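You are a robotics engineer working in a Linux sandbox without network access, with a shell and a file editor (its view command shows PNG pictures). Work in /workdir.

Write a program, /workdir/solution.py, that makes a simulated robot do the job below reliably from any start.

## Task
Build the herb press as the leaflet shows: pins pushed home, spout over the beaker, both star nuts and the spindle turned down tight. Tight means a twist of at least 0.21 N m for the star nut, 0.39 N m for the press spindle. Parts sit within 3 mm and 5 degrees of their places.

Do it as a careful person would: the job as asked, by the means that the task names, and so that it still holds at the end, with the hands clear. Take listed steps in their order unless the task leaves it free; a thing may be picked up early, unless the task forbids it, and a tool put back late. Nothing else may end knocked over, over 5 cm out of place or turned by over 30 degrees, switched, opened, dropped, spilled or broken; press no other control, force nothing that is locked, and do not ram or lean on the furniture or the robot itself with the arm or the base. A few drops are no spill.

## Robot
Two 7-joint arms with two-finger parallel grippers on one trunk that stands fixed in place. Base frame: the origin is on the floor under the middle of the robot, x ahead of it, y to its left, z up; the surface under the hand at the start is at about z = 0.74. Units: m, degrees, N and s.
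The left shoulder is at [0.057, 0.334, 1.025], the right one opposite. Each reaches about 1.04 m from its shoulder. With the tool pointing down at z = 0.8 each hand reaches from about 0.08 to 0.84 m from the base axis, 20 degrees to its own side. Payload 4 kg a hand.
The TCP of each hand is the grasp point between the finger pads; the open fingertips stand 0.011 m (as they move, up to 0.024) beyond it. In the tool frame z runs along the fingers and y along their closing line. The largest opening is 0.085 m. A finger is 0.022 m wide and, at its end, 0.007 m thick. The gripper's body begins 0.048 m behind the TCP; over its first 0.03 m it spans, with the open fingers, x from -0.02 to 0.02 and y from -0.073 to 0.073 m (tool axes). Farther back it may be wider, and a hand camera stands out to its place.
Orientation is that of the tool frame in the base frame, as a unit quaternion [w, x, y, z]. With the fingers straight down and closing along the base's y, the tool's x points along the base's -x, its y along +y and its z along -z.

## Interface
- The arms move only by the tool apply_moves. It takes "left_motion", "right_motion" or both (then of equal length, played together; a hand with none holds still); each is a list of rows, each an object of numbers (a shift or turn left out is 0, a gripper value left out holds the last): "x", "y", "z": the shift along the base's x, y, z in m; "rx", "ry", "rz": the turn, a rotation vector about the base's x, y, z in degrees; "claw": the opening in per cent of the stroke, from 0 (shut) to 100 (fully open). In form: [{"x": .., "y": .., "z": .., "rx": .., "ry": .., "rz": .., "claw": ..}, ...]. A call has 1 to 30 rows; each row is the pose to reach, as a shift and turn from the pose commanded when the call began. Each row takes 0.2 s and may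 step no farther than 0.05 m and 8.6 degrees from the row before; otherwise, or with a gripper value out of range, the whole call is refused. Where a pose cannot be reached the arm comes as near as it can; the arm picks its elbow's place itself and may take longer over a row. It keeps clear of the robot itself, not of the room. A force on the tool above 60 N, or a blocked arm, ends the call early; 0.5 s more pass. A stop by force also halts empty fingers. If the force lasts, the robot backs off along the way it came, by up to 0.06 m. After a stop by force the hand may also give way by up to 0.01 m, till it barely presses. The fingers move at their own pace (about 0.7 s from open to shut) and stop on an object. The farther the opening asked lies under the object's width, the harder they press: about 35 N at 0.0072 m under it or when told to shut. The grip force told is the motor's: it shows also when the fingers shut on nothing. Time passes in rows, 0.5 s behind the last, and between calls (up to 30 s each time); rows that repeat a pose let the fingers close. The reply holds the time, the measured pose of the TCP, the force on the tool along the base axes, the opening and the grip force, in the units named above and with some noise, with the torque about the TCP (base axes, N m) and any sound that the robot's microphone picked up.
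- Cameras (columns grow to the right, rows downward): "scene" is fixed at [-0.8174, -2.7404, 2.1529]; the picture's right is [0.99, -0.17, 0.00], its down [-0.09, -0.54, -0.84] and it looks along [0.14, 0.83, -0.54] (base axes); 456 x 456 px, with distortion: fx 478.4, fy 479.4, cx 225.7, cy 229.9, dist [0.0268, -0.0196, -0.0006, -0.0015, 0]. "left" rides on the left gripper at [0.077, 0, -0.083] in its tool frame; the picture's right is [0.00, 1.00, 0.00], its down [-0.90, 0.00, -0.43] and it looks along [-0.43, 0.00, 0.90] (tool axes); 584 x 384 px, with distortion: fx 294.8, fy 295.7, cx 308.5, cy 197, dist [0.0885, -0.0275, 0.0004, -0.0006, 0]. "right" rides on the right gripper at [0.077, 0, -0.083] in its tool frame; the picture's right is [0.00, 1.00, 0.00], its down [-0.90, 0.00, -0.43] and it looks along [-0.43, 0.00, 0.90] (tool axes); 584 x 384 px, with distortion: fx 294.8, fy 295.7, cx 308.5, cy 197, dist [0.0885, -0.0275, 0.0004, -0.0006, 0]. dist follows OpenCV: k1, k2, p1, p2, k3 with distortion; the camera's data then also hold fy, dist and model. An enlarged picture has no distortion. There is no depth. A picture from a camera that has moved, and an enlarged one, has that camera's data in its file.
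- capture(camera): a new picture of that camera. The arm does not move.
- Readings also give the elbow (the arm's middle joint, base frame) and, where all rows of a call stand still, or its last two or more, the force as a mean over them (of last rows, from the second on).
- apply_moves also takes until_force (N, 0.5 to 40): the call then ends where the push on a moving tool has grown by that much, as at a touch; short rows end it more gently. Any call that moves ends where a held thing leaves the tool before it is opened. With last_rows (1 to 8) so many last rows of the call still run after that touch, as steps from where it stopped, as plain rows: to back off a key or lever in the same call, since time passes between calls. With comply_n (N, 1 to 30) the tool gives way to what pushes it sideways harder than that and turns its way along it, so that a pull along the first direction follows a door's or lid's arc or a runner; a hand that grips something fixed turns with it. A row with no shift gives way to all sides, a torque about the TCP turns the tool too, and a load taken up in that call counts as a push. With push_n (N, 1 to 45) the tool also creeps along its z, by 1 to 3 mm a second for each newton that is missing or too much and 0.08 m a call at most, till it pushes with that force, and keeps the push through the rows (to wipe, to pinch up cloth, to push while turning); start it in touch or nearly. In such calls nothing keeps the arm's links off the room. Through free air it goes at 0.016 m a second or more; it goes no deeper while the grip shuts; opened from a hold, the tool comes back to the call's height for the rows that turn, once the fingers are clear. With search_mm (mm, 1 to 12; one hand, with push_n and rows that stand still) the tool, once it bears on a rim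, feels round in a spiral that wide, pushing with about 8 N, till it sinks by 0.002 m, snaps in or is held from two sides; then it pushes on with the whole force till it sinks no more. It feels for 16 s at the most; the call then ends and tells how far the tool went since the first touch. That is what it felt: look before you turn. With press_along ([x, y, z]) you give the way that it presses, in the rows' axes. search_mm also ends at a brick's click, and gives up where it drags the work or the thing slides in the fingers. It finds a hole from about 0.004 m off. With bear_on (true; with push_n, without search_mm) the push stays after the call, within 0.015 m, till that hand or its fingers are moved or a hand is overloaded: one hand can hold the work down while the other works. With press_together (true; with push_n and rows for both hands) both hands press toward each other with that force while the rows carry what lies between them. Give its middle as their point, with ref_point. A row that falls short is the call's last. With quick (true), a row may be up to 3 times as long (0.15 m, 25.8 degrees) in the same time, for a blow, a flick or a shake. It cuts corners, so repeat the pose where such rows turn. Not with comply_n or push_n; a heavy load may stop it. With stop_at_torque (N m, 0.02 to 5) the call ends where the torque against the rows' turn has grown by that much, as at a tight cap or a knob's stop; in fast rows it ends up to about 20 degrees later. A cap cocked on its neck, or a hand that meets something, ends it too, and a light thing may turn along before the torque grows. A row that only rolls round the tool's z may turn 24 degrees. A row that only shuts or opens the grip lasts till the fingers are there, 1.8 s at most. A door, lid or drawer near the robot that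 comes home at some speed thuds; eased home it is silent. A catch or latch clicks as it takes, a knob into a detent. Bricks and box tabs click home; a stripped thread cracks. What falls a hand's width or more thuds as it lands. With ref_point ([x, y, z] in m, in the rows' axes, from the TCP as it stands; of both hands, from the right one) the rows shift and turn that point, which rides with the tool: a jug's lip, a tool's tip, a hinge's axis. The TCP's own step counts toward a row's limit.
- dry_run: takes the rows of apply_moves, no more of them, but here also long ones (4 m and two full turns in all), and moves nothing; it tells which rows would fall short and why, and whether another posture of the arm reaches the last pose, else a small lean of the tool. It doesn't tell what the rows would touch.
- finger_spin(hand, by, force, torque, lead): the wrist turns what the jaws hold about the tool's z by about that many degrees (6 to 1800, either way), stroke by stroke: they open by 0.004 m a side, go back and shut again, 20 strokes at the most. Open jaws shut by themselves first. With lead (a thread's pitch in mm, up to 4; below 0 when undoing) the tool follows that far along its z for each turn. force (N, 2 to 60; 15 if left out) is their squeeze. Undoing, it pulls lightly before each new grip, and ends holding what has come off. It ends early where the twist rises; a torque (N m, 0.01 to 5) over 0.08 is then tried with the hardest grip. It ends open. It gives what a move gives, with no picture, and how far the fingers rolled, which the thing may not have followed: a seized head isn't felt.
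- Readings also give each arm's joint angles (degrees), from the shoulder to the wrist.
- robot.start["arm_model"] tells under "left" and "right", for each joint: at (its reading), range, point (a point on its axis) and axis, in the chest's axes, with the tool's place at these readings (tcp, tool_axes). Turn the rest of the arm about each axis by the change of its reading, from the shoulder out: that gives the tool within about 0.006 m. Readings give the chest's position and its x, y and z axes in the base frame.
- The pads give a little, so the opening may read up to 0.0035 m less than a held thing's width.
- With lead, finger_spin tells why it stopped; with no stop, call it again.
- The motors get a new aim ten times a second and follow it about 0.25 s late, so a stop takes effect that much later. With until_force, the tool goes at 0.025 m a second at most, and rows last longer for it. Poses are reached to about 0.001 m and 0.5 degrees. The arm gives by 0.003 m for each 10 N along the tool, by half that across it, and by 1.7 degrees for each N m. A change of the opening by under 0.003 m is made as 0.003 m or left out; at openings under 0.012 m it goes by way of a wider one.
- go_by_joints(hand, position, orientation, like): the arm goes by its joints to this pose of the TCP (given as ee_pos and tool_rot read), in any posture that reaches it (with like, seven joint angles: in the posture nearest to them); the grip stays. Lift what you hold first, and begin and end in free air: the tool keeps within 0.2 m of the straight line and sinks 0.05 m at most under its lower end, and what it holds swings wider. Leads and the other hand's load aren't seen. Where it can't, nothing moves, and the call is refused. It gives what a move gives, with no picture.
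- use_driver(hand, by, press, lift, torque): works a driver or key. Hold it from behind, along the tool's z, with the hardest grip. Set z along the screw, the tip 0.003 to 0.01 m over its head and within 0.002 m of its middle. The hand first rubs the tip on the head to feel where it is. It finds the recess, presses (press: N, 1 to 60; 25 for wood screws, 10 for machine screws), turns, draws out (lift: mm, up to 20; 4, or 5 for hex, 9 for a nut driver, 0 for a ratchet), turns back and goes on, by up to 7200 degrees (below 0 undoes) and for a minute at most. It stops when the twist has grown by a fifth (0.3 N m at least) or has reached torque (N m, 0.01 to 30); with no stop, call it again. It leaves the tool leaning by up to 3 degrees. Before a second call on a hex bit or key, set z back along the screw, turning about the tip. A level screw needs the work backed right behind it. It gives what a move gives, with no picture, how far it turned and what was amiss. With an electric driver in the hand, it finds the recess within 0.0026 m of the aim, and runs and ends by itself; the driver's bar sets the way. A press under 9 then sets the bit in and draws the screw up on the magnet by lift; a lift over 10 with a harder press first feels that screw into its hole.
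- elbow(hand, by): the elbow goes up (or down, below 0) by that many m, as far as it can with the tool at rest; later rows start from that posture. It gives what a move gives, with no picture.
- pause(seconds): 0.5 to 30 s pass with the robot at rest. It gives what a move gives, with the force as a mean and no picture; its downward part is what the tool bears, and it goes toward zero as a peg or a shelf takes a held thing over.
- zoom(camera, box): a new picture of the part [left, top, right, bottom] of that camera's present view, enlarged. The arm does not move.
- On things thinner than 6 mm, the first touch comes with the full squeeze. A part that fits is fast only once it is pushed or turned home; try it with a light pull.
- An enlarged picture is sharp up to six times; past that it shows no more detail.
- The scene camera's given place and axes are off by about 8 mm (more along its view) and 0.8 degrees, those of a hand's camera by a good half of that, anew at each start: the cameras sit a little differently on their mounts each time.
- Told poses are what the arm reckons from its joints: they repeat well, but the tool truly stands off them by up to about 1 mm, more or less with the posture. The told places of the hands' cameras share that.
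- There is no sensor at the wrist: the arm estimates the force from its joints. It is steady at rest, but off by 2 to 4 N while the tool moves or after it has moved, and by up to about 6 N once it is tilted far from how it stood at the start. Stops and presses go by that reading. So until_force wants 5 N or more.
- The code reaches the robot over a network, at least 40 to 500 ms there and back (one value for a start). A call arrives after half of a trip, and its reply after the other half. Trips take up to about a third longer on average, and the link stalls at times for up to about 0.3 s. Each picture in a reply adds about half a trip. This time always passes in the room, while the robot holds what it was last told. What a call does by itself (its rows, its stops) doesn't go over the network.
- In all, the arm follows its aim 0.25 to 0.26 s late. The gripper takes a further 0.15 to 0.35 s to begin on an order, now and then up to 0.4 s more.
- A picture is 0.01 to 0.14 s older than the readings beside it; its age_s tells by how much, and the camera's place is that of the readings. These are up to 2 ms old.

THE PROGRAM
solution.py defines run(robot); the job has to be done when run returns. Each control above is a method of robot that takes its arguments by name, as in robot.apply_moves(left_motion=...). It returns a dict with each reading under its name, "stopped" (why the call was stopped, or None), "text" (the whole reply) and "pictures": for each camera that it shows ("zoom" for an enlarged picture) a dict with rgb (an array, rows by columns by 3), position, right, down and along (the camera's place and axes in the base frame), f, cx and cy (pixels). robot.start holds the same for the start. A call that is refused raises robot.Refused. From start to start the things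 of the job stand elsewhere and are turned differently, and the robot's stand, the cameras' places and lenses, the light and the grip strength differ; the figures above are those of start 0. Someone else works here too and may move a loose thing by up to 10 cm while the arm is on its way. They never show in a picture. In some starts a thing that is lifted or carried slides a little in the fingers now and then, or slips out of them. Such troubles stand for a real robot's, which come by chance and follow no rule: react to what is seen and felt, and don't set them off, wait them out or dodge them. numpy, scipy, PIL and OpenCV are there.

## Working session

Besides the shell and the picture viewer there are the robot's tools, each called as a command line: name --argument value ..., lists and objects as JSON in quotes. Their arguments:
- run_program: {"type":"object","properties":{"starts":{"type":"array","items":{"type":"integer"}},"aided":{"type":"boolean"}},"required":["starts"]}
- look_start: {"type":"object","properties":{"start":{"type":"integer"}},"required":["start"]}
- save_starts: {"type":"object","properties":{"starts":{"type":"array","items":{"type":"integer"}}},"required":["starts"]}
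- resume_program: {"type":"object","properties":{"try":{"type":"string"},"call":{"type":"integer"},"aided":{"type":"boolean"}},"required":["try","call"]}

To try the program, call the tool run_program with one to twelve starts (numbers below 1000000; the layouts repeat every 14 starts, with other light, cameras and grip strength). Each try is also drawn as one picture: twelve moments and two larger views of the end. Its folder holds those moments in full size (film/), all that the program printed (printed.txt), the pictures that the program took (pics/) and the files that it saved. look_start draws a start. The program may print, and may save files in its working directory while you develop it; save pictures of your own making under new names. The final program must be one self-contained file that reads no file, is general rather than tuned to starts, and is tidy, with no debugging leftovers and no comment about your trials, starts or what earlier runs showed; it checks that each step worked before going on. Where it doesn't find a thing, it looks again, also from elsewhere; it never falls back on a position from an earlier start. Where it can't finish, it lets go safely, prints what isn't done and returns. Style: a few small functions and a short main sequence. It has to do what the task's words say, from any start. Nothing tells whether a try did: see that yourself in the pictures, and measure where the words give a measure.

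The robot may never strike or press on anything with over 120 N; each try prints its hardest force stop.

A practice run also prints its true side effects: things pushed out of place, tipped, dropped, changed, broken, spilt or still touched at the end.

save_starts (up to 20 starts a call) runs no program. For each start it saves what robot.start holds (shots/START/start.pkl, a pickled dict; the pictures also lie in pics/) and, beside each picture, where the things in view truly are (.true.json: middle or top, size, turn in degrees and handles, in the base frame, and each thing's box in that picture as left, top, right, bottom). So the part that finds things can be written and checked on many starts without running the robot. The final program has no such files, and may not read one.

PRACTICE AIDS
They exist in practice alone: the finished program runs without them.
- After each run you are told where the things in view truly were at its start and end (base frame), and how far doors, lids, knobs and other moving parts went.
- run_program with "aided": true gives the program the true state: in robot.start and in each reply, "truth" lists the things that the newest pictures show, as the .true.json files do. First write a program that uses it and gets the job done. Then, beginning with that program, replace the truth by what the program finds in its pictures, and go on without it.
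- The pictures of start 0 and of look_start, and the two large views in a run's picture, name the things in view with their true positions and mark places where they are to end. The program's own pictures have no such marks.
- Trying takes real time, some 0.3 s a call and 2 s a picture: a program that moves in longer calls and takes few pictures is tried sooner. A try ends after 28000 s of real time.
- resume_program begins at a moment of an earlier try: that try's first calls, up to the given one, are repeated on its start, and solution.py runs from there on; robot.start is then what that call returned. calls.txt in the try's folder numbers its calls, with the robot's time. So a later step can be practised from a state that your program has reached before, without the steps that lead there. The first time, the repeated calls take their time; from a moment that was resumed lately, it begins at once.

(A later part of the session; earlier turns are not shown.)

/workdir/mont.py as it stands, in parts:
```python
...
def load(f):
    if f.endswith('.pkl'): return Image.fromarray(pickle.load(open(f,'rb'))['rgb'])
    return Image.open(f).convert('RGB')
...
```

View /workdir/v/a.png

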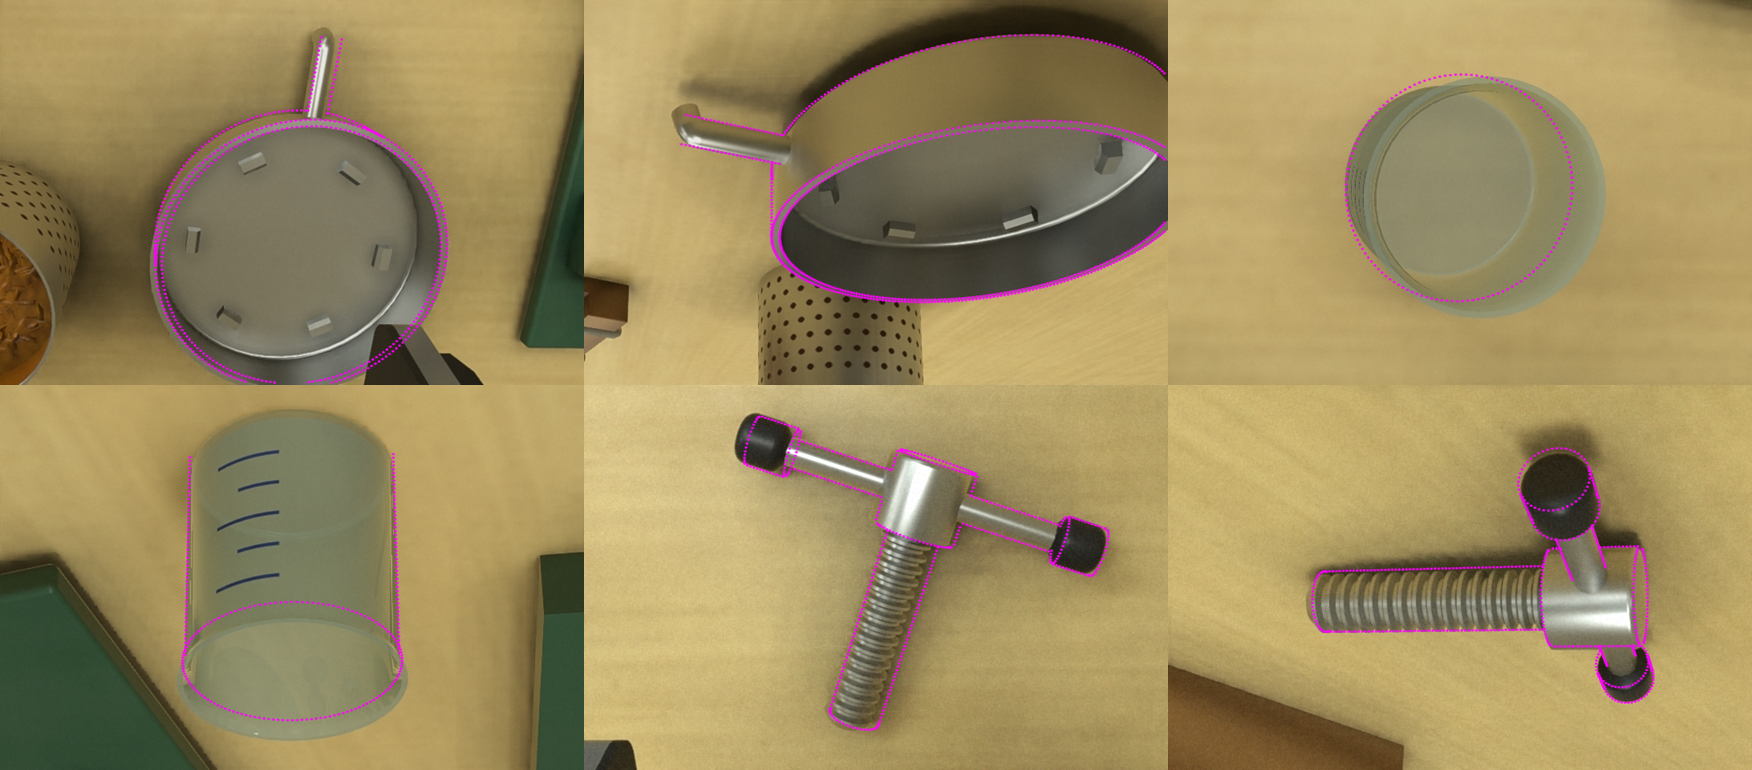

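```bash
cd /workdir; ls; cat src/a_geom.py src/b_solid.py src/d_vision.py
```

```text
dev0.py
devlib.py
hdr.py
mont.py
mounts.pkl
pics
runs
shots
solution.py
src
start0
v
import cv2
import numpy as np
from scipy import ndimage
from scipy.spatial.transform import Rotation

TABLE = 0.74
UP = np.array([0.0, 0.0, 1.0])


def frame(pos=(0, 0, 0), turn=(0, 0, 0)):
    """A pose as a 4 x 4 matrix, from a place and a rotation vector in degrees."""
    pose = np.eye(4)
    pose[:3, :3] = cv2.Rodrigues(np.radians(np.asarray(turn, float)))[0]
    pose[:3, 3] = pos
    return pose


def yawed(yaw, pos=(0, 0, 0)):
    return frame(pos, (0, 0, yaw))


def inverse(pose):
    out = np.eye(4)
    out[:3, :3] = pose[:3, :3].T
    out[:3, 3] = -pose[:3, :3].T @ pose[:3, 3]
    return out


def apply(pose, points):
    return np.asarray(points) @ pose[:3, :3].T + pose[:3, 3]


def turn_of(pose):
    return Rotation.from_matrix(pose[:3, :3]).as_rotvec(degrees=True)


def yaw_of(pose):
    return np.degrees(np.arctan2(pose[1, 0], pose[0, 0]))


def wrap(angle, period=360):
    return (angle + period / 2) % period - period / 2


def unit(vectors):
    return vectors / np.maximum(np.linalg.norm(vectors, axis=-1, keepdims=True), 1e-12)


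DOWN = frame(turn=(0, 180, 0))


def tool_pose(state):
    """The pose for a state: x, y, z, the lean as a turn about x and y, and the yaw."""
    return frame(state[:3], (state[3], state[4], 0)) @ yawed(state[5]) @ DOWN


def tool_state(pose, near_yaw=0.0):
    axis = np.cross(-UP, pose[:3, 2])
    lean = unit(axis) * np.degrees(np.arctan2(np.linalg.norm(axis), -pose[2, 2]))
    yaw = yaw_of(frame(turn=-lean) @ pose @ DOWN)
    return np.r_[pose[:3, 3], lean[:2], near_yaw + wrap(yaw - near_yaw)]


class Solid:
    """A box, or a cylinder along its own z. Sizes are in mm. A flat one is only a mark to be seen."""

    def __init__(self, size, at, turn=(0, 0, 0), tint=None, bore=0, lobes=0, rims=True):
        self.round = len(size) == 2
        self.half = np.array([size[0], size[-2], size[-1]]) / 2000
        self.pose = frame(np.array(at) / 1000, turn)
        self.back = inverse(self.pose)
        self.tint, self.bore, self.lobes, self.rims = tint, bore / 2000, lobes / 1000, rims
        self.mark = size[-1] == 0

    def distance(self, points):
        p = apply(self.back, points)
        gaps = np.abs(p) - self.half
        if self.round:
            radius = np.hypot(p[:, 0], p[:, 1])
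            wall = np.maximum(radius - self.half[0], self.bore - radius if self.bore else -1)
            gaps = np.c_[wall, gaps[:, 2]]
        return np.linalg.norm(np.maximum(gaps, 0), axis=1) + np.minimum(gaps.max(axis=1), 0)

    def hides(self, eye, points):
        """Which of the points it screens from the eye."""
        start = apply(self.back, eye)
        way = apply(self.back, points) - start
        way[np.abs(way) < 1e-9] = 1e-9
        half = self.half - [self.lobes * 2, self.lobes * 2, 0] - 0.0003
        ends = np.array([(-half - start) / way, (half - start) / way])
        enter, leave = np.maximum(ends.min(axis=0).max(axis=1), 0), np.minimum(ends.max(axis=0).min(axis=1), 1)
        if not self.round:
            return enter < leave
        flat = (way[:, :2] ** 2).sum(axis=1)
        middle = -way[:, :2] @ start[:2] / flat
        miss = start[:2] @ start[:2] - middle ** 2 * flat
        outer, inner = (np.sqrt(np.maximum(r ** 2 - miss, 0) / flat) for r in (half[0], self.bore + 0.0003))
        enter, leave = np.maximum(enter, middle - outer), np.minimum(leave, middle + outer)
        through_bore = (self.bore > 0) & (enter >= middle - inner) & (leave <= middle + inner)
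        return (enter < leave) & ~through_bore

    def edges(self, eye, step):
        """Points on its edges and on its outline as seen from the eye, with their directions."""
        curves = []
        radius, _, height = self.half
        if self.round:
            angle = np.linspace(0, 2 * np.pi, max(16, int(2 * np.pi * radius / step)) + 1)
            sizes = [radius - self.lobes * (1 - np.cos(6 * angle))] + [self.bore] * (self.bore > 0)
            for z in {-height, height} if self.rims else ():
                curves += [np.c_[r * np.cos(angle), r * np.sin(angle), np.full(len(angle), z)] for r in sizes]
            x, y, _ = apply(self.back, eye)
            if np.hypot(x, y) > 1.5 * radius and height and not self.lobes:
                for a in np.arctan2(y, x) + np.array([-1, 1]) * np.arccos(radius / np.hypot(x, y)):
                    end = np.array([radius * np.cos(a), radius * np.sin(a), height])
                    curves.append(np.linspace(end * [1, 1, -1], end, int(2 * height / step) + 3))
        else:
            corners = {(x, y, z) for x in (-1, 1) for y in (-1, 1) for z in ((0,) if self.mark else (-1, 1))}
            for corner in sorted(corners):
                for axis in np.flatnonzero(np.array(corner) < 0):
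                    start = corner * self.half
                    end = np.where(np.arange(3) == axis, -start, start)
                    curves.append(np.linspace(start, end, int(2 * self.half[axis] / step) + 3))
        points = np.vstack([(c[1:] + c[:-1]) / 2 for c in curves] + [np.zeros((0, 3))])
        ways = np.vstack([unit(np.diff(c, axis=0)) for c in curves] + [np.zeros((0, 3))])
        return apply(self.pose, points), ways @ self.pose[:3, :3].T

    def skin(self, step):
        """Points all over its surface."""
        axes = [np.linspace(-h, h, int(np.ceil(2 * h / step)) + 1) for h in self.half]
        grid = np.stack(np.meshgrid(*axes), axis=-1).reshape(-1, 3)
        grid = grid[np.isclose(np.abs(grid), self.half).any(axis=1)]
        if self.round:
            radius = np.maximum(np.hypot(grid[:, 0], grid[:, 1]), 1e-9)
            wanted = np.maximum(np.abs(grid[:, :2]).max(axis=1), self.bore)
            grid[:, :2] *= (wanted / radius)[:, None]
        return apply(self.pose, grid)


class Thing:
    """A rigid thing made of solids, at a pose."""

    def __init__(self, kind, solids, pose=None):
        self.kind, self.solids = kind, solids
        self.pose = np.eye(4) if pose is None else pose
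        self.body = [s for s in solids if not s.mark]

    def hides(self, eye, points):
        back = inverse(self.pose)
        return np.any([s.hides(apply(back, eye), apply(back, points)) for s in self.body], axis=0)

    def edges(self, eye, step, others=()):
        """Its edge points that the eye can see and their directions, in its own frame."""
        points, ways = [], []
        for solid in self.solids:
            p, w = solid.edges(apply(inverse(self.pose), eye), step)
            keep = np.ones(len(p), bool)
            for other in self.body:
                if other is not solid and not solid.mark:
                    keep &= other.distance(p) > 0.0002
            points.append(p[keep])
            ways.append(w[keep])
        points, ways = np.vstack(points), np.vstack(ways)
        for thing in (self, *others):
            seen = ~thing.hides(eye, apply(self.pose, points))
            points, ways = points[seen], ways[seen]
        return points, ways


class Picture:
    """An undistorted picture; `mount` corrects the told place of the camera."""

    def __init__(self, data, mount, screens=()):
        self.rgb, self.f, self.centre = data["rgb"], data["f"], np.array([data["cx"], data["cy"]])
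        self.told = np.eye(4)
        self.told[:3, :3] = Rotation.from_matrix(np.c_[data["right"], data["down"], data["along"]]).as_matrix()
        self.told[:3, 3] = data["position"]
        self.mount, self.screens = mount, list(screens)
        lab = cv2.cvtColor(self.rgb.astype(np.float32) / 255, cv2.COLOR_RGB2Lab) * np.float32([1, 1.5, 1.5])
        self.lab = cv2.GaussianBlur(lab, (0, 0), 0.8)

    @property
    def pose(self):
        return self.told @ self.mount

    @property
    def eye(self):
        return self.pose[:3, 3]

    def project(self, points):
        p = apply(inverse(self.pose), points)
        return self.centre + self.f * p[..., :2] / np.maximum(p[..., 2:], 1e-3)

    def on_level(self, pixels, z):
        """Where the rays of these pixels meet the height z."""
        rays = np.c_[(pixels - self.centre) / self.f, np.ones(len(pixels))] @ self.pose[:3, :3].T
        return self.eye + rays * ((z - self.eye[2]) / rays[:, 2:])

    def scale(self, point):
        """Pixels per metre at that point."""
        return self.f / max(apply(inverse(self.pose), point)[2], 0.02)

    def shows(self, pixels, margin=3):
        return np.all((pixels >= margin) & (pixels < np.array(self.rgb.shape[1::-1]) - margin), axis=-1)


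def sample(image, pixels):
    flat = pixels.reshape(len(pixels), -1, 2).astype(np.float32)
    values = cv2.remap(image, flat, None, cv2.INTER_LINEAR, borderMode=cv2.BORDER_REPLICATE)
    return values.reshape(pixels.shape[:-1] + image.shape[2:])


def outline(thing, picture, others=(), gap=4):
    """The thing's visible edge points, in its own frame, with their pixels and normals."""
    step = max(gap / picture.scale(thing.pose[:3, 3]), 0.001)
    points, ways = thing.edges(picture.eye, step, [*others, *picture.screens])
    pixels = picture.project(apply(thing.pose, points))
    along = picture.project(apply(thing.pose, points + ways * step)) - pixels
    keep = picture.shows(pixels) & (np.linalg.norm(along, axis=1) > 0.3 * gap)
    return points[keep], pixels[keep], unit(along[keep])[:, ::-1] * [1, -1]


def match(thing, picture, reach, others=()):
    """For each edge point of the thing, the nearest strong edge of the picture within some pixels."""
    points, pixels, normals = outline(thing, picture, others)
    if not len(points):
        return points, pixels, normals, np.zeros(0), np.zeros(0)
    offsets = np.arange(-np.ceil(2 * reach) - 1, np.ceil(2 * reach) + 1.1, 0.5)
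    across = pixels[:, None] + offsets[:, None] * normals[:, None]
    colours = np.mean([sample(picture.lab, across + k * (normals[:, ::-1] * [1, -1])[:, None])
                       for k in (-1.5, 0, 1.5)], axis=0)
    slope = np.linalg.norm(colours[:, 2:] - colours[:, :-2], axis=2)
    before, here, after = slope[:, :-2], slope[:, 1:-1], slope[:, 2:]
    offsets = offsets[2:-2]
    worth = np.where((here >= before) & (here > after), np.sqrt(here), 0) * np.exp(-0.5 * (offsets / reach) ** 2)
    best = np.arange(len(points)), worth.argmax(axis=1)
    shift = offsets[best[1]] + 0.25 * (before - after)[best] / np.minimum((before + after - 2 * here)[best], -1e-6)
    weight = np.clip((here[best] - 0.6) / 2, 0, 1) * (worth[best] > 0)
    shift = np.where(weight > 0, shift, 2 * reach)
    return points, pixels + shift[:, None] * normals, normals, weight, shift


def equations(thing, picture, matches, tolerance):
    """The misses of matched edges in pixels, their weights, and how they change as the points move."""
    points, pixels, normals, weight, _ = matches
    places = apply(thing.pose, points)
    miss = ((pixels - picture.project(places)) * normals).sum(axis=1)
    local = apply(inverse(picture.pose), places)
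    pull = np.c_[normals, -(normals * local[:, :2]).sum(axis=1) / local[:, 2]] * picture.f / local[:, 2:]
    weight = weight / (1 + (miss / tolerance) ** 2) ** 2 / tolerance ** 2
    return miss, weight, places, pull @ picture.pose[:3, :3].T


def lever(axes, places, pull):
    """How the misses change per metre and degree of a shift and turn in these axes."""
    return np.c_[pull @ axes[:3, :3], np.radians(np.cross(places - axes[:3, 3], pull) @ axes[:3, :3])]


def fit(thing, pictures, spread, axes=None, others=(), reach=0.002):
    """Move the thing onto its edges in the pictures, as far as it may in each of six ways.

    Returns the share of its edge points that then lie on an edge."""
    axes = yawed(0, thing.pose[:3, 3]) if axes is None else axes
    start, spread, moved = thing.pose, np.asarray(spread, float), np.zeros(6)
    for share in (1, 0.7, 0.5, 0.3, 0.2, 0.1):
        ranges = [max(share * reach * p.scale(thing.pose[:3, 3]), 1.5) for p in pictures]
        matches = [match(thing, p, r, others) for p, r in zip(pictures, ranges)]
        for _ in range(3):
            normal, aim = np.eye(6), -moved
            for picture, found, tolerance in zip(pictures, matches, ranges):
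                miss, weight, places, pull = equations(thing, picture, found, tolerance)
                change = lever(axes, places, pull) * spread
                normal += change.T * weight @ change
                aim += change.T * weight @ miss
            moved = moved + np.linalg.solve(normal, aim)
            thing.pose = axes @ frame(*np.split(moved * spread, 2)) @ inverse(axes) @ start
    hits = np.concatenate([found[3] * (np.abs(found[4]) < r) for found, r in zip(matches, ranges)])
    return hits.sum() / max(len(hits), 20)
```

```bash
cd /workdir; cat dev0.py devlib.py; cat solution.py; cat /tmp/m1.py; cat /tmp/m2.py
```

```text
import pickle
CAM=np.array([.077,0,-.083])
class Hand:
    def __init__(s,robot,name):
        s.robot,s.name=robot,name; s.side=1 if name=='left' else -1
        s.state=np.zeros(6); s.read(robot.start)
    def read(s,o,yaw=None):
        s.o=o; w,x,y,z=o[s.name+'_tool_rot']; s.pose=np.eye(4); s.pose[:3,:3]=Rotation.from_quat([x,y,z,w]).as_matrix(); s.pose[:3,3]=o[s.name+'_ee_pos']
        s.state=tool_state(s.pose,s.state[5] if yaw is None else yaw)
    def go(s,*states,claw=None,step=.04,**k):
        path=[];a=s.state
        for b in states:
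            b=np.array(b,float);d=b-a
            n=int(np.ceil(max(1,np.linalg.norm(d[:3])/step,(np.linalg.norm(d[3:5])+abs(d[5]))/8)))
            path+=[a+d*(i+1)/n for i in range(n)];a=b
        for i in range(0,len(path),20):
            rows=[]
            for q in path[i:i+20]:
                T=tool_pose(q); rows.append(dict(zip(['x','y','z','rx','ry','rz'],map(float,np.r_[q[:3]-s.pose[:3,3],turn_of(T@inverse(s.pose))]))))
                if claw is not None: rows[-1]['claw']=claw
            o=s.robot.apply_moves(**{s.name+'_motion':rows},**k); s.read(o,q[5])
            if o['stopped'] or 'reach' in o['text']: print('!!',s.name,o['stopped'],[l for l in o['text'].split('\n') if 'reach' in l]); break
        return o
    def shot(s,name,box=(0,0,584,384)):
        p=s.robot.zoom(camera=s.name,box=list(box))['pictures']['zoom']; p['tool']=s.pose; p['hand']=s.name; p['width']=s.o[s.name+'_gripper_width']; p['joints']=s.o[s.name+'_joint angles']
        pickle.dump(p,open(name+'.pkl','wb')); return p
def view(P,yaw,lean,az,dist,a=15):
    q=np.r_[0,0,0,lean*np.sin(np.radians(az)),-lean*np.cos(np.radians(az)),yaw]; T=tool_pose(q); a=np.radians(a)
    q[:3]=np.array(P)-T[:3,:3]@(np.array([-np.sin(a),0,np.cos(a)])*dist+CAM); return q
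import pickle,glob,sys
from PIL import Image
for f in ['a_geom','b_solid','d_vision']: exec(open(f'/workdir/src/{f}.py').read())
from scipy.optimize import least_squares
np.set_printoptions(precision=4,suppress=True,linewidth=170)
def overlay(pic,things,scale=1,others=()):
    im=cv2.resize(pic.rgb,None,fx=scale,fy=scale,interpolation=cv2.INTER_CUBIC)
    for t in things:
        _,px,_=outline(t,pic,others)
        for u,v in ((px+.5)*scale-.5): cv2.circle(im,(int(round(u*16)),int(round(v*16))),10,(255,0,255),-1,cv2.LINE_AA,4)
    return im
def sheet(ims,out,cols=3):
    h=max(i.shape[0] for i in ims);w=max(i.shape[1] for i in ims)
    o=np.zeros((h*((len(ims)+cols-1)//cols),w*cols,3),np.uint8)
    for k,i in enumerate(ims): o[h*(k//cols):h*(k//cols)+i.shape[0],w*(k%cols):w*(k%cols)+i.shape[1]]=i
    Image.fromarray(o).save(out)
def ld(f): return pickle.load(open(f,'rb'))
def ortho(pic,origin,ex,ey,w,h,res=.0002):
    """rectify on a plane; grid lines each 10 mm"""
    a=np.arange(-w/2,w/2,res);b=np.arange(h/2,-h/2,-res)
    P=np.array(origin)+a[None,:,None]*np.array(ex)+b[:,None,None]*np.array(ey)
    im=sample(pic.rgb,pic.project(P)).copy()
    g=im.copy()
    for v in np.arange(-.3,.3,.01):
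        c=(255,255,0) if abs(v)<1e-6 else (255,0,255)
        cv2.line(g,(int(round((v+w/2)/res)),0),(int(round((v+w/2)/res)),9999),c,1); cv2.line(g,(0,int(round((h/2-v)/res))),(9999,int(round((h/2-v)/res))),c,1)
    return cv2.addWeighted(im,.7,g,.3,0)
def bundle(model,d,free,groups,mounts,fitmount=True,reaches=(3,2,1.5,1,.7),pose_free=(0,1,5),picsig=(.0005,.1),verbose=True):
    """groups: list of (pose, [pics]); pics have .key into mounts. Fits dims, poses, mounts and a small pose error per picture."""
    keys=sorted(mounts) if fitmount else []
    allp=[p for _,ps in groups for p in ps]
    x=np.r_[[d[k] for k in free],np.zeros(6*len(keys)+6*len(groups)+6*len(allp))]
    def unpack(x):
        dd=dict(d);dd.update(zip(free,x));i=len(free);M=dict(mounts)
        for k in keys: M[k]=mounts[k]@frame(x[i:i+3]/1000,x[i+3:i+6]);i+=6
        Ps=[];pr=[]
        for P,_ in groups:
            Ps.append(frame(P[:3,3]+x[i:i+3]/1000,x[i+3:i+6])@frame(turn=turn_of(P)));pr+=[x[i+j]*(.02 if j in pose_free else 100) for j in range(6)];i+=6
        for p in allp:
            p.mount=M[p.key]@frame(x[i:i+3]/1000,x[i+3:i+6]);pr+=list(x[i:i+3]/1000/picsig[0]*3)+list(x[i+3:i+6]/picsig[1]*3);i+=6
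        return dd,M,Ps,np.array(pr)
    for reach in reaches:
        dd,M,Ps,_=unpack(x);S=model(dd);rec=[]
        for g,(P,(_,ps)) in enumerate(zip(Ps,groups)):
            t=Thing('x',S,P)
            for p in ps:
                r=max(1.5,reach/1000*p.scale(P[:3,3]))
                pts,px,n,w,sh=match(t,p,r)
                eye=apply(inverse(P),p.eye);step=max(4/p.scale(P[:3,3]),.001)
                E=[s.edges(eye,step)[0] for s in S]
                dist=np.array([np.linalg.norm(pts[:,None]-e[None],axis=2).min(1) if len(e) else np.full(len(pts),9.) for e in E]);idx=dist.argmin(0)
                nc=np.array([apply(S[i].back,q)/np.maximum(S[i].half,1e-9) for i,q in zip(idx,pts)])
                rec.append((g,p,idx,nc,px,n,np.sqrt(w/(1+(sh/r)**2)**2)))
        def res(x):
            dd,M,Ps,pr=unpack(x);S=model(dd);out=[pr,(x[:len(free)]-[d[k] for k in free])*.1]
            H=np.array([s.half for s in S]);T=np.array([s.pose for s in S])
            for g,p,idx,nc,px,n,w in rec:
                q=np.einsum('nij,nj->ni',T[idx,:3,:3],nc*H[idx])+T[idx,:3,3]
                out.append(((px-p.project(apply(Ps[g],q)))*n).sum(1)*w)
            return np.concatenate(out)
        sol=least_squares(res,x,max_nfev=6,x_scale=1.);x=sol.x
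    dd,M,Ps,_=unpack(x)
    if verbose:
        print({k:round(float(dd[k]),2) for k in free},'rms',round(float(np.sqrt(np.mean(sol.fun**2))),3))
        for P in Ps: print('  pose',P[:3,3],turn_of(P).round(2))
        for k in keys: print('  mount',k,(M[k][:3,3]*1000).round(2),turn_of(M[k]).round(2))
    return dd,M,Ps
def pic(f,key,mounts):
    p=Picture(ld(f),mounts.get(key,np.eye(4)));p.key=key;return p
import cv2
import numpy as np
from scipy import ndimage
from scipy.spatial.transform import Rotation

TABLE = 0.74
UP = np.array([0.0, 0.0, 1.0])


def frame(pos=(0, 0, 0), turn=(0, 0, 0)):
    """A pose as a 4 x 4 matrix, from a place and a rotation vector in degrees."""
    pose = np.eye(4)
    pose[:3, :3] = cv2.Rodrigues(np.radians(np.asarray(turn, float)))[0]
    pose[:3, 3] = pos
    return pose


def yawed(yaw, pos=(0, 0, 0)):
    return frame(pos, (0, 0, yaw))


def inverse(pose):
    out = np.eye(4)
    out[:3, :3] = pose[:3, :3].T
    out[:3, 3] = -pose[:3, :3].T @ pose[:3, 3]
    return out


def apply(pose, points):
    return np.asarray(points) @ pose[:3, :3].T + pose[:3, 3]


def turn_of(pose):
    return Rotation.from_matrix(pose[:3, :3]).as_rotvec(degrees=True)


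def yaw_of(pose):
    return np.degrees(np.arctan2(pose[1, 0], pose[0, 0]))


def wrap(angle, period=360):
    return (angle + period / 2) % period - period / 2


def unit(vectors):
    return vectors / np.maximum(np.linalg.norm(vectors, axis=-1, keepdims=True), 1e-12)


DOWN = frame(turn=(0, 180, 0))


def tool_pose(state):
    """The pose for a state: x, y, z, the lean as a turn about x and y, and the yaw."""
    return frame(state[:3], (state[3], state[4], 0)) @ yawed(state[5]) @ DOWN


def tool_state(pose, near_yaw=0.0):
    axis = np.cross(-UP, pose[:3, 2])
    lean = unit(axis) * np.degrees(np.arctan2(np.linalg.norm(axis), -pose[2, 2]))
    yaw = yaw_of(frame(turn=-lean) @ pose @ DOWN)
    return np.r_[pose[:3, 3], lean[:2], near_yaw + wrap(yaw - near_yaw)]
import pickle
CAM=np.array([.077,0,-.083])
class Hand:
    def __init__(s,robot,name):
        s.robot,s.name=robot,name; s.side=1 if name=='left' else -1
        s.state=np.zeros(6); s.read(robot.start)
    def read(s,o,yaw=None):
        s.o=o; w,x,y,z=o[s.name+'_tool_rot']; s.pose=np.eye(4); s.pose[:3,:3]=Rotation.from_quat([x,y,z,w]).as_matrix(); s.pose[:3,3]=o[s.name+'_ee_pos']
        s.state=tool_state(s.pose,s.state[5] if yaw is None else yaw)
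    def go(s,*states,claw=None,step=.04,**k):
        path=[];a=s.state
        for b in states:
            b=np.array(b,float);d=b-a
            n=int(np.ceil(max(1,np.linalg.norm(d[:3])/step,(np.linalg.norm(d[3:5])+abs(d[5]))/8)))
            path+=[a+d*(i+1)/n for i in range(n)];a=b
        for i in range(0,len(path),20):
            rows=[]
            for q in path[i:i+20]:
                T=tool_pose(q); rows.append(dict(zip(['x','y','z','rx','ry','rz'],map(float,np.r_[q[:3]-s.pose[:3,3],turn_of(T@inverse(s.pose))]))))
                if claw is not None: rows[-1]['claw']=claw
            o=s.robot.apply_moves(**{s.name+'_motion':rows},**k); s.read(o,q[5])
            if o['stopped'] or 'reach' in o['text']: print('!!',s.name,o['stopped'],[l for l in o['text'].split('\n') if 'reach' in l]); break
        return o
    def shot(s,name,box=(0,0,584,384)):
        p=s.robot.zoom(camera=s.name,box=list(box))['pictures']['zoom']; p['tool']=s.pose; p['hand']=s.name; p['width']=s.o[s.name+'_gripper_width']; p['joints']=s.o[s.name+'_joint angles']
        pickle.dump(p,open(name+'.pkl','wb')); return p
def view(P,yaw,lean,az,dist,a=15):
    q=np.r_[0,0,0,lean*np.sin(np.radians(az)),-lean*np.cos(np.radians(az)),yaw]; T=tool_pose(q); a=np.radians(a)
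    q[:3]=np.array(P)-T[:3,:3]@(np.array([-np.sin(a),0,np.cos(a)])*dist+CAM); return q
def run(robot):
    L,Rr=Hand(robot,'left'),Hand(robot,'right')
    truth={t['name']:t for t in robot.start['truth']}
    B=np.array(truth['herb press base']['centre']); B[2]=.76
    for h in (L,Rr): h.go(np.r_[h.state[:2],1.1,0,0,0],[.4,.42*h.side,1.1,0,0,0])
    for h in (L,Rr):
        for i,(x,y) in enumerate([(.42,.38),(.42,.10),(.62,.10),(.62,.42)]):
            h.go([x,y*h.side,1.1,0,-25,180*h.side]); h.shot(f'sv_{h.name}{i}')
        az=np.degrees(np.arctan2(B[1]-.33*h.side,B[0]-.06))
        for i,(u,lean) in enumerate([(280,25),(180,35),(180,15),(70,25)]):
            q=view(B,az+u*h.side,lean,az,.36); h.go(q); e1=h.state-q; h.go(q); print(h.name,(e1*[1e3,1e3,1e3,1,1,1]).round(1),((h.state-q)*[1e3,1e3,1e3,1,1,1]).round(1),h.o[h.name+'_joint angles'])
            h.shot(f'cal_{h.name}{i}',(130,30,470,260))
        h.go([.4,.42*h.side,1.1,0,0,90*h.side])
    if abs(B[0]-.565)<.003 and abs(B[1]-.1)<.01 :
        L.go([.5,.2,1.1,0,0,180])
        Rr.go([.45,-.3,1.2,0,0,-270]); Rr.go(view([.5,.2,1.18],-270,64.6,90,.5,25.4))
        for yaw,claws in ((180,(100,)),(90,(100,60,30,0)),(270,(100,))):
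            for c in claws:
                L.go([.5,.2,1.1,0,0,yaw],claw=c);L.go(*[[.5,.2,1.1,0,0,yaw]]*3)
                p=Rr.shot(f'g_{yaw}_{c}',(180,100,440,280)); p['other']=L.pose; p['ow']=L.o['left_gripper_width']; pickle.dump(p,open(f'g_{yaw}_{c}.pkl','wb'))
exec(open('/workdir/devlib.py').read())
def base(d):
    S=[Solid((d['L'],d['W'],d['t']-d['b']),(d['cx'],0,(d['t']+d['b'])/2)),Solid((d['pd'],d['ph']-d['t']),(0,0,(d['ph']+d['t'])/2)),Solid((d['ro'],0),(d['rx'],0,d['rz'])),Solid((d['ri'],0),(d['rx'],0,d['rz']))]
    for s in (-1,1):
        S+=[Solid((d['sx'],d['sy'],d['sh']-d['t']),(0,s*d['y'],(d['sh']+d['t'])/2)),Solid((d['hx'],d['hy'],0),(0,s*d['y'],d['sh'])),Solid((d['hd'],0),(-d['sx']/2,s*d['y'],d['hz']),(0,90,0))]
    return S
d=dict(L=185,W=210,t=10,b=3,cx=-32.5,pd=60,ph=68,ro=51.3,ri=46,rx=-90,rz=13.5,sx=33.3,sy=35.8,sh=50,y=80,hx=13,hy=21,hd=9,hz=35)
mounts={}
groups=[]
for s,c in ((0,(.6,.1,.74)),(3,(.7,-.05,.74))):
    ps=[]
    for h in ('left','right'):
        k=f'{s}{h}';mounts[k]=np.eye(4)
        ps+=[pic(f'runs/007_start{s}/cal_{h}{i}.pkl',k,mounts) for i in range(4)]
    groups.append((yawed(0,c),ps))
d,mounts,Ps=bundle(base,d,[],groups,mounts,reaches=(8,6,4,3,2))
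groups=[(P,g[1]) for P,g in zip(Ps,groups)]
groups[0][1].extend(pic(f'runs/005_start0/{n}.pkl','0right',mounts) for n in ('base_top','sockR_top','sockR_front','base_front'))
d,mounts,Ps=bundle(base,d,[k for k in d if k not in ('y','ph')],groups,mounts,reaches=(2,2,1.5,1,.7))
for p in []: e=inverse(mounts[p.key])@p.mount; print(p.key,(e[:3,3]*1000).round(2),turn_of(e).round(2))
pickle.dump(mounts,open('mounts.pkl','wb'))
t=Thing('b',base(d),Ps[0])
sheet([overlay(p,[t],1.5) for p in groups[0][1][-4:]],'v/a.png',2)
exec(open('/workdir/devlib.py').read())
M=ld('mounts.pkl')
def P(n,h='right'): return pic(f'runs/005_start0/{n}.pkl','0'+h,M)
def go(name,model,d,fixed,pose,pics,pf=(0,1,5),reaches=(3,2,1.5,1,.7,.5)):
    print(name)
    d,_,Ps=bundle(model,d,[],[(pose,pics)],M,False,reaches=(4,3,2),pose_free=pf,verbose=False)
    d,_,Ps=bundle(model,d,[k for k in d if k not in fixed],[(Ps[0],pics)],M,False,reaches=reaches,pose_free=pf)
    t=Thing(name,model(d),Ps[0]); return [overlay(p,[t]) for p in pics]
ims=[]
def pan(d): return [Solid((d['o'],d['h']-d['b']),(0,0,(d['h']+d['b'])/2),bore=d['i']),Solid((d['i']-1,0),(0,0,d['f'])),Solid((d['sd'],d['sl']),(-58-d['sl']/2,0,d['sz']),(0,90+d['sa'],0),rims=False)]
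ims+=go('pan',pan,dict(o=116,i=111,h=33,b=5,f=10,sd=7,sl=30,sz=14,sa=0),['i','sl'],yawed(-5,(.607,-.121,.74)),[P('pan_top'),P('pan_side')])
def basket(d): return [Solid((d['o'],d['h']),(0,0,d['h']/2),bore=73),Solid((72,0),(0,0,d['f']))]
ims+=go('basket',basket,dict(o=76,h=70,f=55),[],yawed(0,(.611,-.25,.74)),[P('basket_top'),P('basket_side')],(0,1))
def plate(d): return [Solid((d['o'],d['t']),(0,0,d['t']/2)),Solid((d['k'],d['h']-d['t']),(0,0,(d['h']+d['t'])/2))]
ims+=go('plate',plate,dict(o=69,t=6,k=24,h=32),[],yawed(0,(.438,-.144,.74)),[P('plate_top'),P('plate_side')],(0,1))
def beaker(d): return [Solid((d['o'],d['h']-2),(0,0,d['h']/2-1),bore=37),Solid((d['r'],0),(0,0,d['h']))]
ims+=go('beaker',beaker,dict(o=40,r=43,h=50.5),[],yawed(0,(.415,-.012,.74)),[P('beaker_top'),P('beaker_side')],(0,1))
def pin(d): return [Solid((d['hd'],d['hl']),(-d['hl']/2,s*28,d['z']),(0,90,0)) for s in (-1,1)]+[Solid((d['sd'],d['sl']),(d['sl']/2,s*28,d['z']),(0,90,0)) for s in (-1,1)]+[Solid((d['L'],d['W'],d['t']),(d['cx'],0,d['t']/2)),Solid((d['bl'],d['W'],d['bh']-d['t']),(d['cx']+d['L']/2-d['bl']/2,0,(d['bh']+d['t'])/2))]
ims+=go('pin',pin,dict(hd=18,hl=27,sd=8,sl=40,z=17,L=71,W=100,t=8,cx=0,bl=20,bh=19),[],yawed(-19,(.464,-.305,.74)),[P('pins_top'),P('pins_side')])
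def nut(d): return [Solid((d['o'],d['h']-d['b']),(0,0,(d['h']+d['b'])/2),lobes=d['l'] if 0 else 1.5),Solid((d['n'],d['b']),(0,0,d['b']/2)),Solid((8,0),(0,0,d['h']),lobes=.4)]
ims+=go('nut',nut,dict(o=32.5,h=20,b=8,n=20),[],yawed(0,(.599,.266,.74)),[P('nut_top','left'),P('nut_side','left')])
sheet(ims,'v/a.png')
ims=[]
def bar(d): return [Solid((d['W'],d['L'],d['h']),(0,0,d['h']/2)),Solid((d['bo'],0),(0,0,d['h'])),Solid((d['bi'],0),(0,0,d['h']))]+[Solid((d['hd'],0),(0,s*d['y'],d['h'])) for s in (-1,1)]
ims+=go('bar',bar,dict(W=34,L=200,h=16,bo=27,bi=17,hd=9,y=80),['h'],yawed(-12,(.374,.134,.74)),[P('bar_top','left')])
def sp(d): return [Solid((d['hub'],d['hl']),(0,0,d['hz'])),Solid((d['sd'],d['sl']),(0,0,d['hz']-d['hl']/2-d['sl']/2)),Solid((d['bd'],84),(0,0,0),(90,0,0),rims=False)]+[Solid((d['kd'],d['kl']),(0,s*d['ky'],0),(90,0,0)) for s in (-1,1)]
ims+=go('spindle',sp,dict(hub=26,hl=24,hz=0,sd=16,sl=64,bd=8,kd=16,kl=16,ky=50),[],yawed(-18,(.472,.429,.753))@frame(turn=(0,-85,0)),[P('spindle_top','left'),P('spindle_side','left')],(0,1,2,3,4,5))
def up(d): return [x for y in (30,85) for x in (Solid((d['a'],d['b'],d['sh']-40),(0,y,(d['sh']+40)/2)),Solid((d['sd'],d['top']-d['sh']),(0,y,(d['top']+d['sh'])/2)))]+[Solid((80,230,40),(0,0,20)),Solid((d['hd'],0),(0,d['hy'],40))]
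ims+=go('up',up,dict(a=12,b=20,sh=158,sd=8,top=188,hd=18,hy=-70),[],yawed(9,(.666,.425,.74)),[P(n,'left') for n in ('upr_side','upr_stud','upr_top')])
sheet(ims,'v/b.png')
```

```bash
cd /workdir; cat shots/0/pics/000_scene.true.json | python3 -c "
import json,sys
d=json.load(sys.stdin)
for t in (d if isinstance(d,list) else d.get('things',d)): print(t)
"; ls runs runs/005_start0 runs/007_start0
```

```text
{'name': 'steel upright', 'centre': [0.653, 0.509, 0.838], 'size': [0.02, 0.012, 0.18], 'yaw': -81.0, 'tilt': 0, 'foot_top_z': [0.748, 0.928], 'box': [346, 121, 351, 137]}
{'name': 'locking pin', 'centre': [0.478, -0.28, 0.757], 'size': [0.018, 0.018, 0.068], 'yaw': -109.0, 'tilt': 90, 'foot_top_z': [0.747, 0.767], 'box': [361, 187, 373, 191]}
{'name': 'steel upright', 'centre': [0.662, 0.455, 0.838], 'size': [0.02, 0.012, 0.18], 'yaw': -81.0, 'tilt': 0, 'foot_top_z': [0.748, 0.928], 'box': [350, 120, 354, 140]}
{'name': 'locking pin', 'centre': [0.46, -0.333, 0.757], 'size': [0.018, 0.018, 0.068], 'yaw': -109.0, 'tilt': 90, 'foot_top_z': [0.747, 0.767], 'box': [362, 192, 374, 195]}
{'name': 'small beaker', 'centre': [0.415, -0.012, 0.765], 'size': [0.043, 0.043, 0.051], 'yaw': 7.0, 'tilt': 0, 'foot_top_z': [0.74, 0.791], 'box': [339, 165, 346, 175]}
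{'name': 'juice pan', 'centre': [0.591, -0.12, 0.756], 'size': [0.117, 0.15, 0.033], 'yaw': -95.0, 'tilt': 0, 'foot_top_z': [0.74, 0.773], 'box': [362, 170, 386, 182]}
{'name': 'perforated basket', 'centre': [0.611, -0.25, 0.775], 'size': [0.076, 0.076, 0.07], 'yaw': 106.0, 'tilt': 0, 'foot_top_z': [0.74, 0.81], 'box': [379, 175, 393, 191]}
{'name': 'pressure plate', 'centre': [0.438, -0.144, 0.756], 'size': [0.069, 0.069, 0.032], 'yaw': -110.0, 'tilt': 0, 'foot_top_z': [0.74, 0.772], 'box': [347, 177, 357, 185]}
{'name': 'press crossbar', 'centre': [0.374, 0.134, 0.748], 'size': [0.2, 0.034, 0.016], 'yaw': -102.0, 'tilt': 0, 'foot_top_z': [0.74, 0.756], 'box': [324, 157, 333, 171]}
{'name': 'star nut', 'centre': [0.599, 0.266, 0.75], 'size': [0.033, 0.029, 0.02], 'yaw': -150.0, 'tilt': 0, 'foot_top_z': [0.74, 0.76]}
{'name': 'star nut', 'centre': [0.773, 0.265, 0.75], 'size': [0.033, 0.029, 0.02], 'yaw': 130.0, 'tilt': 0, 'foot_top_z': [0.74, 0.76]}
{'name': 'press spindle', 'centre': [0.502, 0.419, 0.751], 'size': [0.116, 0.026, 0.089], 'yaw': -108.0, 'tilt': 85, 'foot_top_z': [0.735, 0.768], 'box': [326, 142, 338, 149]}
{'name': 'drilled rest', 'centre': [0.666, 0.425, 0.76], 'size': [0.23, 0.08, 0.04], 'yaw': -81.0, 'tilt': 0, 'foot_top_z': [0.74, 0.78], 'box': [340, 134, 366, 152]}
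{'name': 'herb press base', 'centre': [0.565, 0.1, 0.774], 'size': [0.21, 0.185, 0.068], 'yaw': -90.0, 'tilt': 0, 'foot_top_z': [0.74, 0.808], 'box': [339, 152, 375, 172]}
{'name': 'pin cradle', 'centre': [0.464, -0.305, 0.749], 'size': [0.1, 0.071, 0.019], 'yaw': -109.0, 'tilt': 0, 'foot_top_z': [0.74, 0.759], 'box': [360, 188, 373, 198]}
runs:
002_start5
003_start0
004_start0
005_start0
006_start5
007_start0
007_start3

runs/005_start0:
bar_top.pkl
base_front.pkl
base_top.pkl
basket_side.pkl
basket_top.pkl
beaker_side.pkl
beaker_top.pkl
calls.txt
film
film.png
nut_side.pkl
nut_top.pkl
pan_side.pkl
pan_top.pkl
pics
pins_side.pkl
pins_top.pkl
plate_side.pkl
plate_top.pkl
printed.txt
sockR_front.pkl
sockR_top.pkl
solution.py
spindle_side.pkl
spindle_top.pkl
upr_side.pkl
upr_stud.pkl
upr_top.pkl

runs/007_start0:
cal_left0.pkl
cal_left1.pkl
cal_left2.pkl
cal_left3.pkl
cal_right0.pkl
cal_right1.pkl
cal_right2.pkl
cal_right3.pkl
calls.txt
film
film.png
g_180_100.pkl
g_270_100.pkl
g_90_0.pkl
g_90_100.pkl
g_90_30.pkl
g_90_60.pkl
pics
printed.txt
solution.py
sv_left0.pkl
sv_left1.pkl
sv_left2.pkl
sv_left3.pkl
sv_right0.pkl
sv_right1.pkl
sv_right2.pkl
sv_right3.pkl
```

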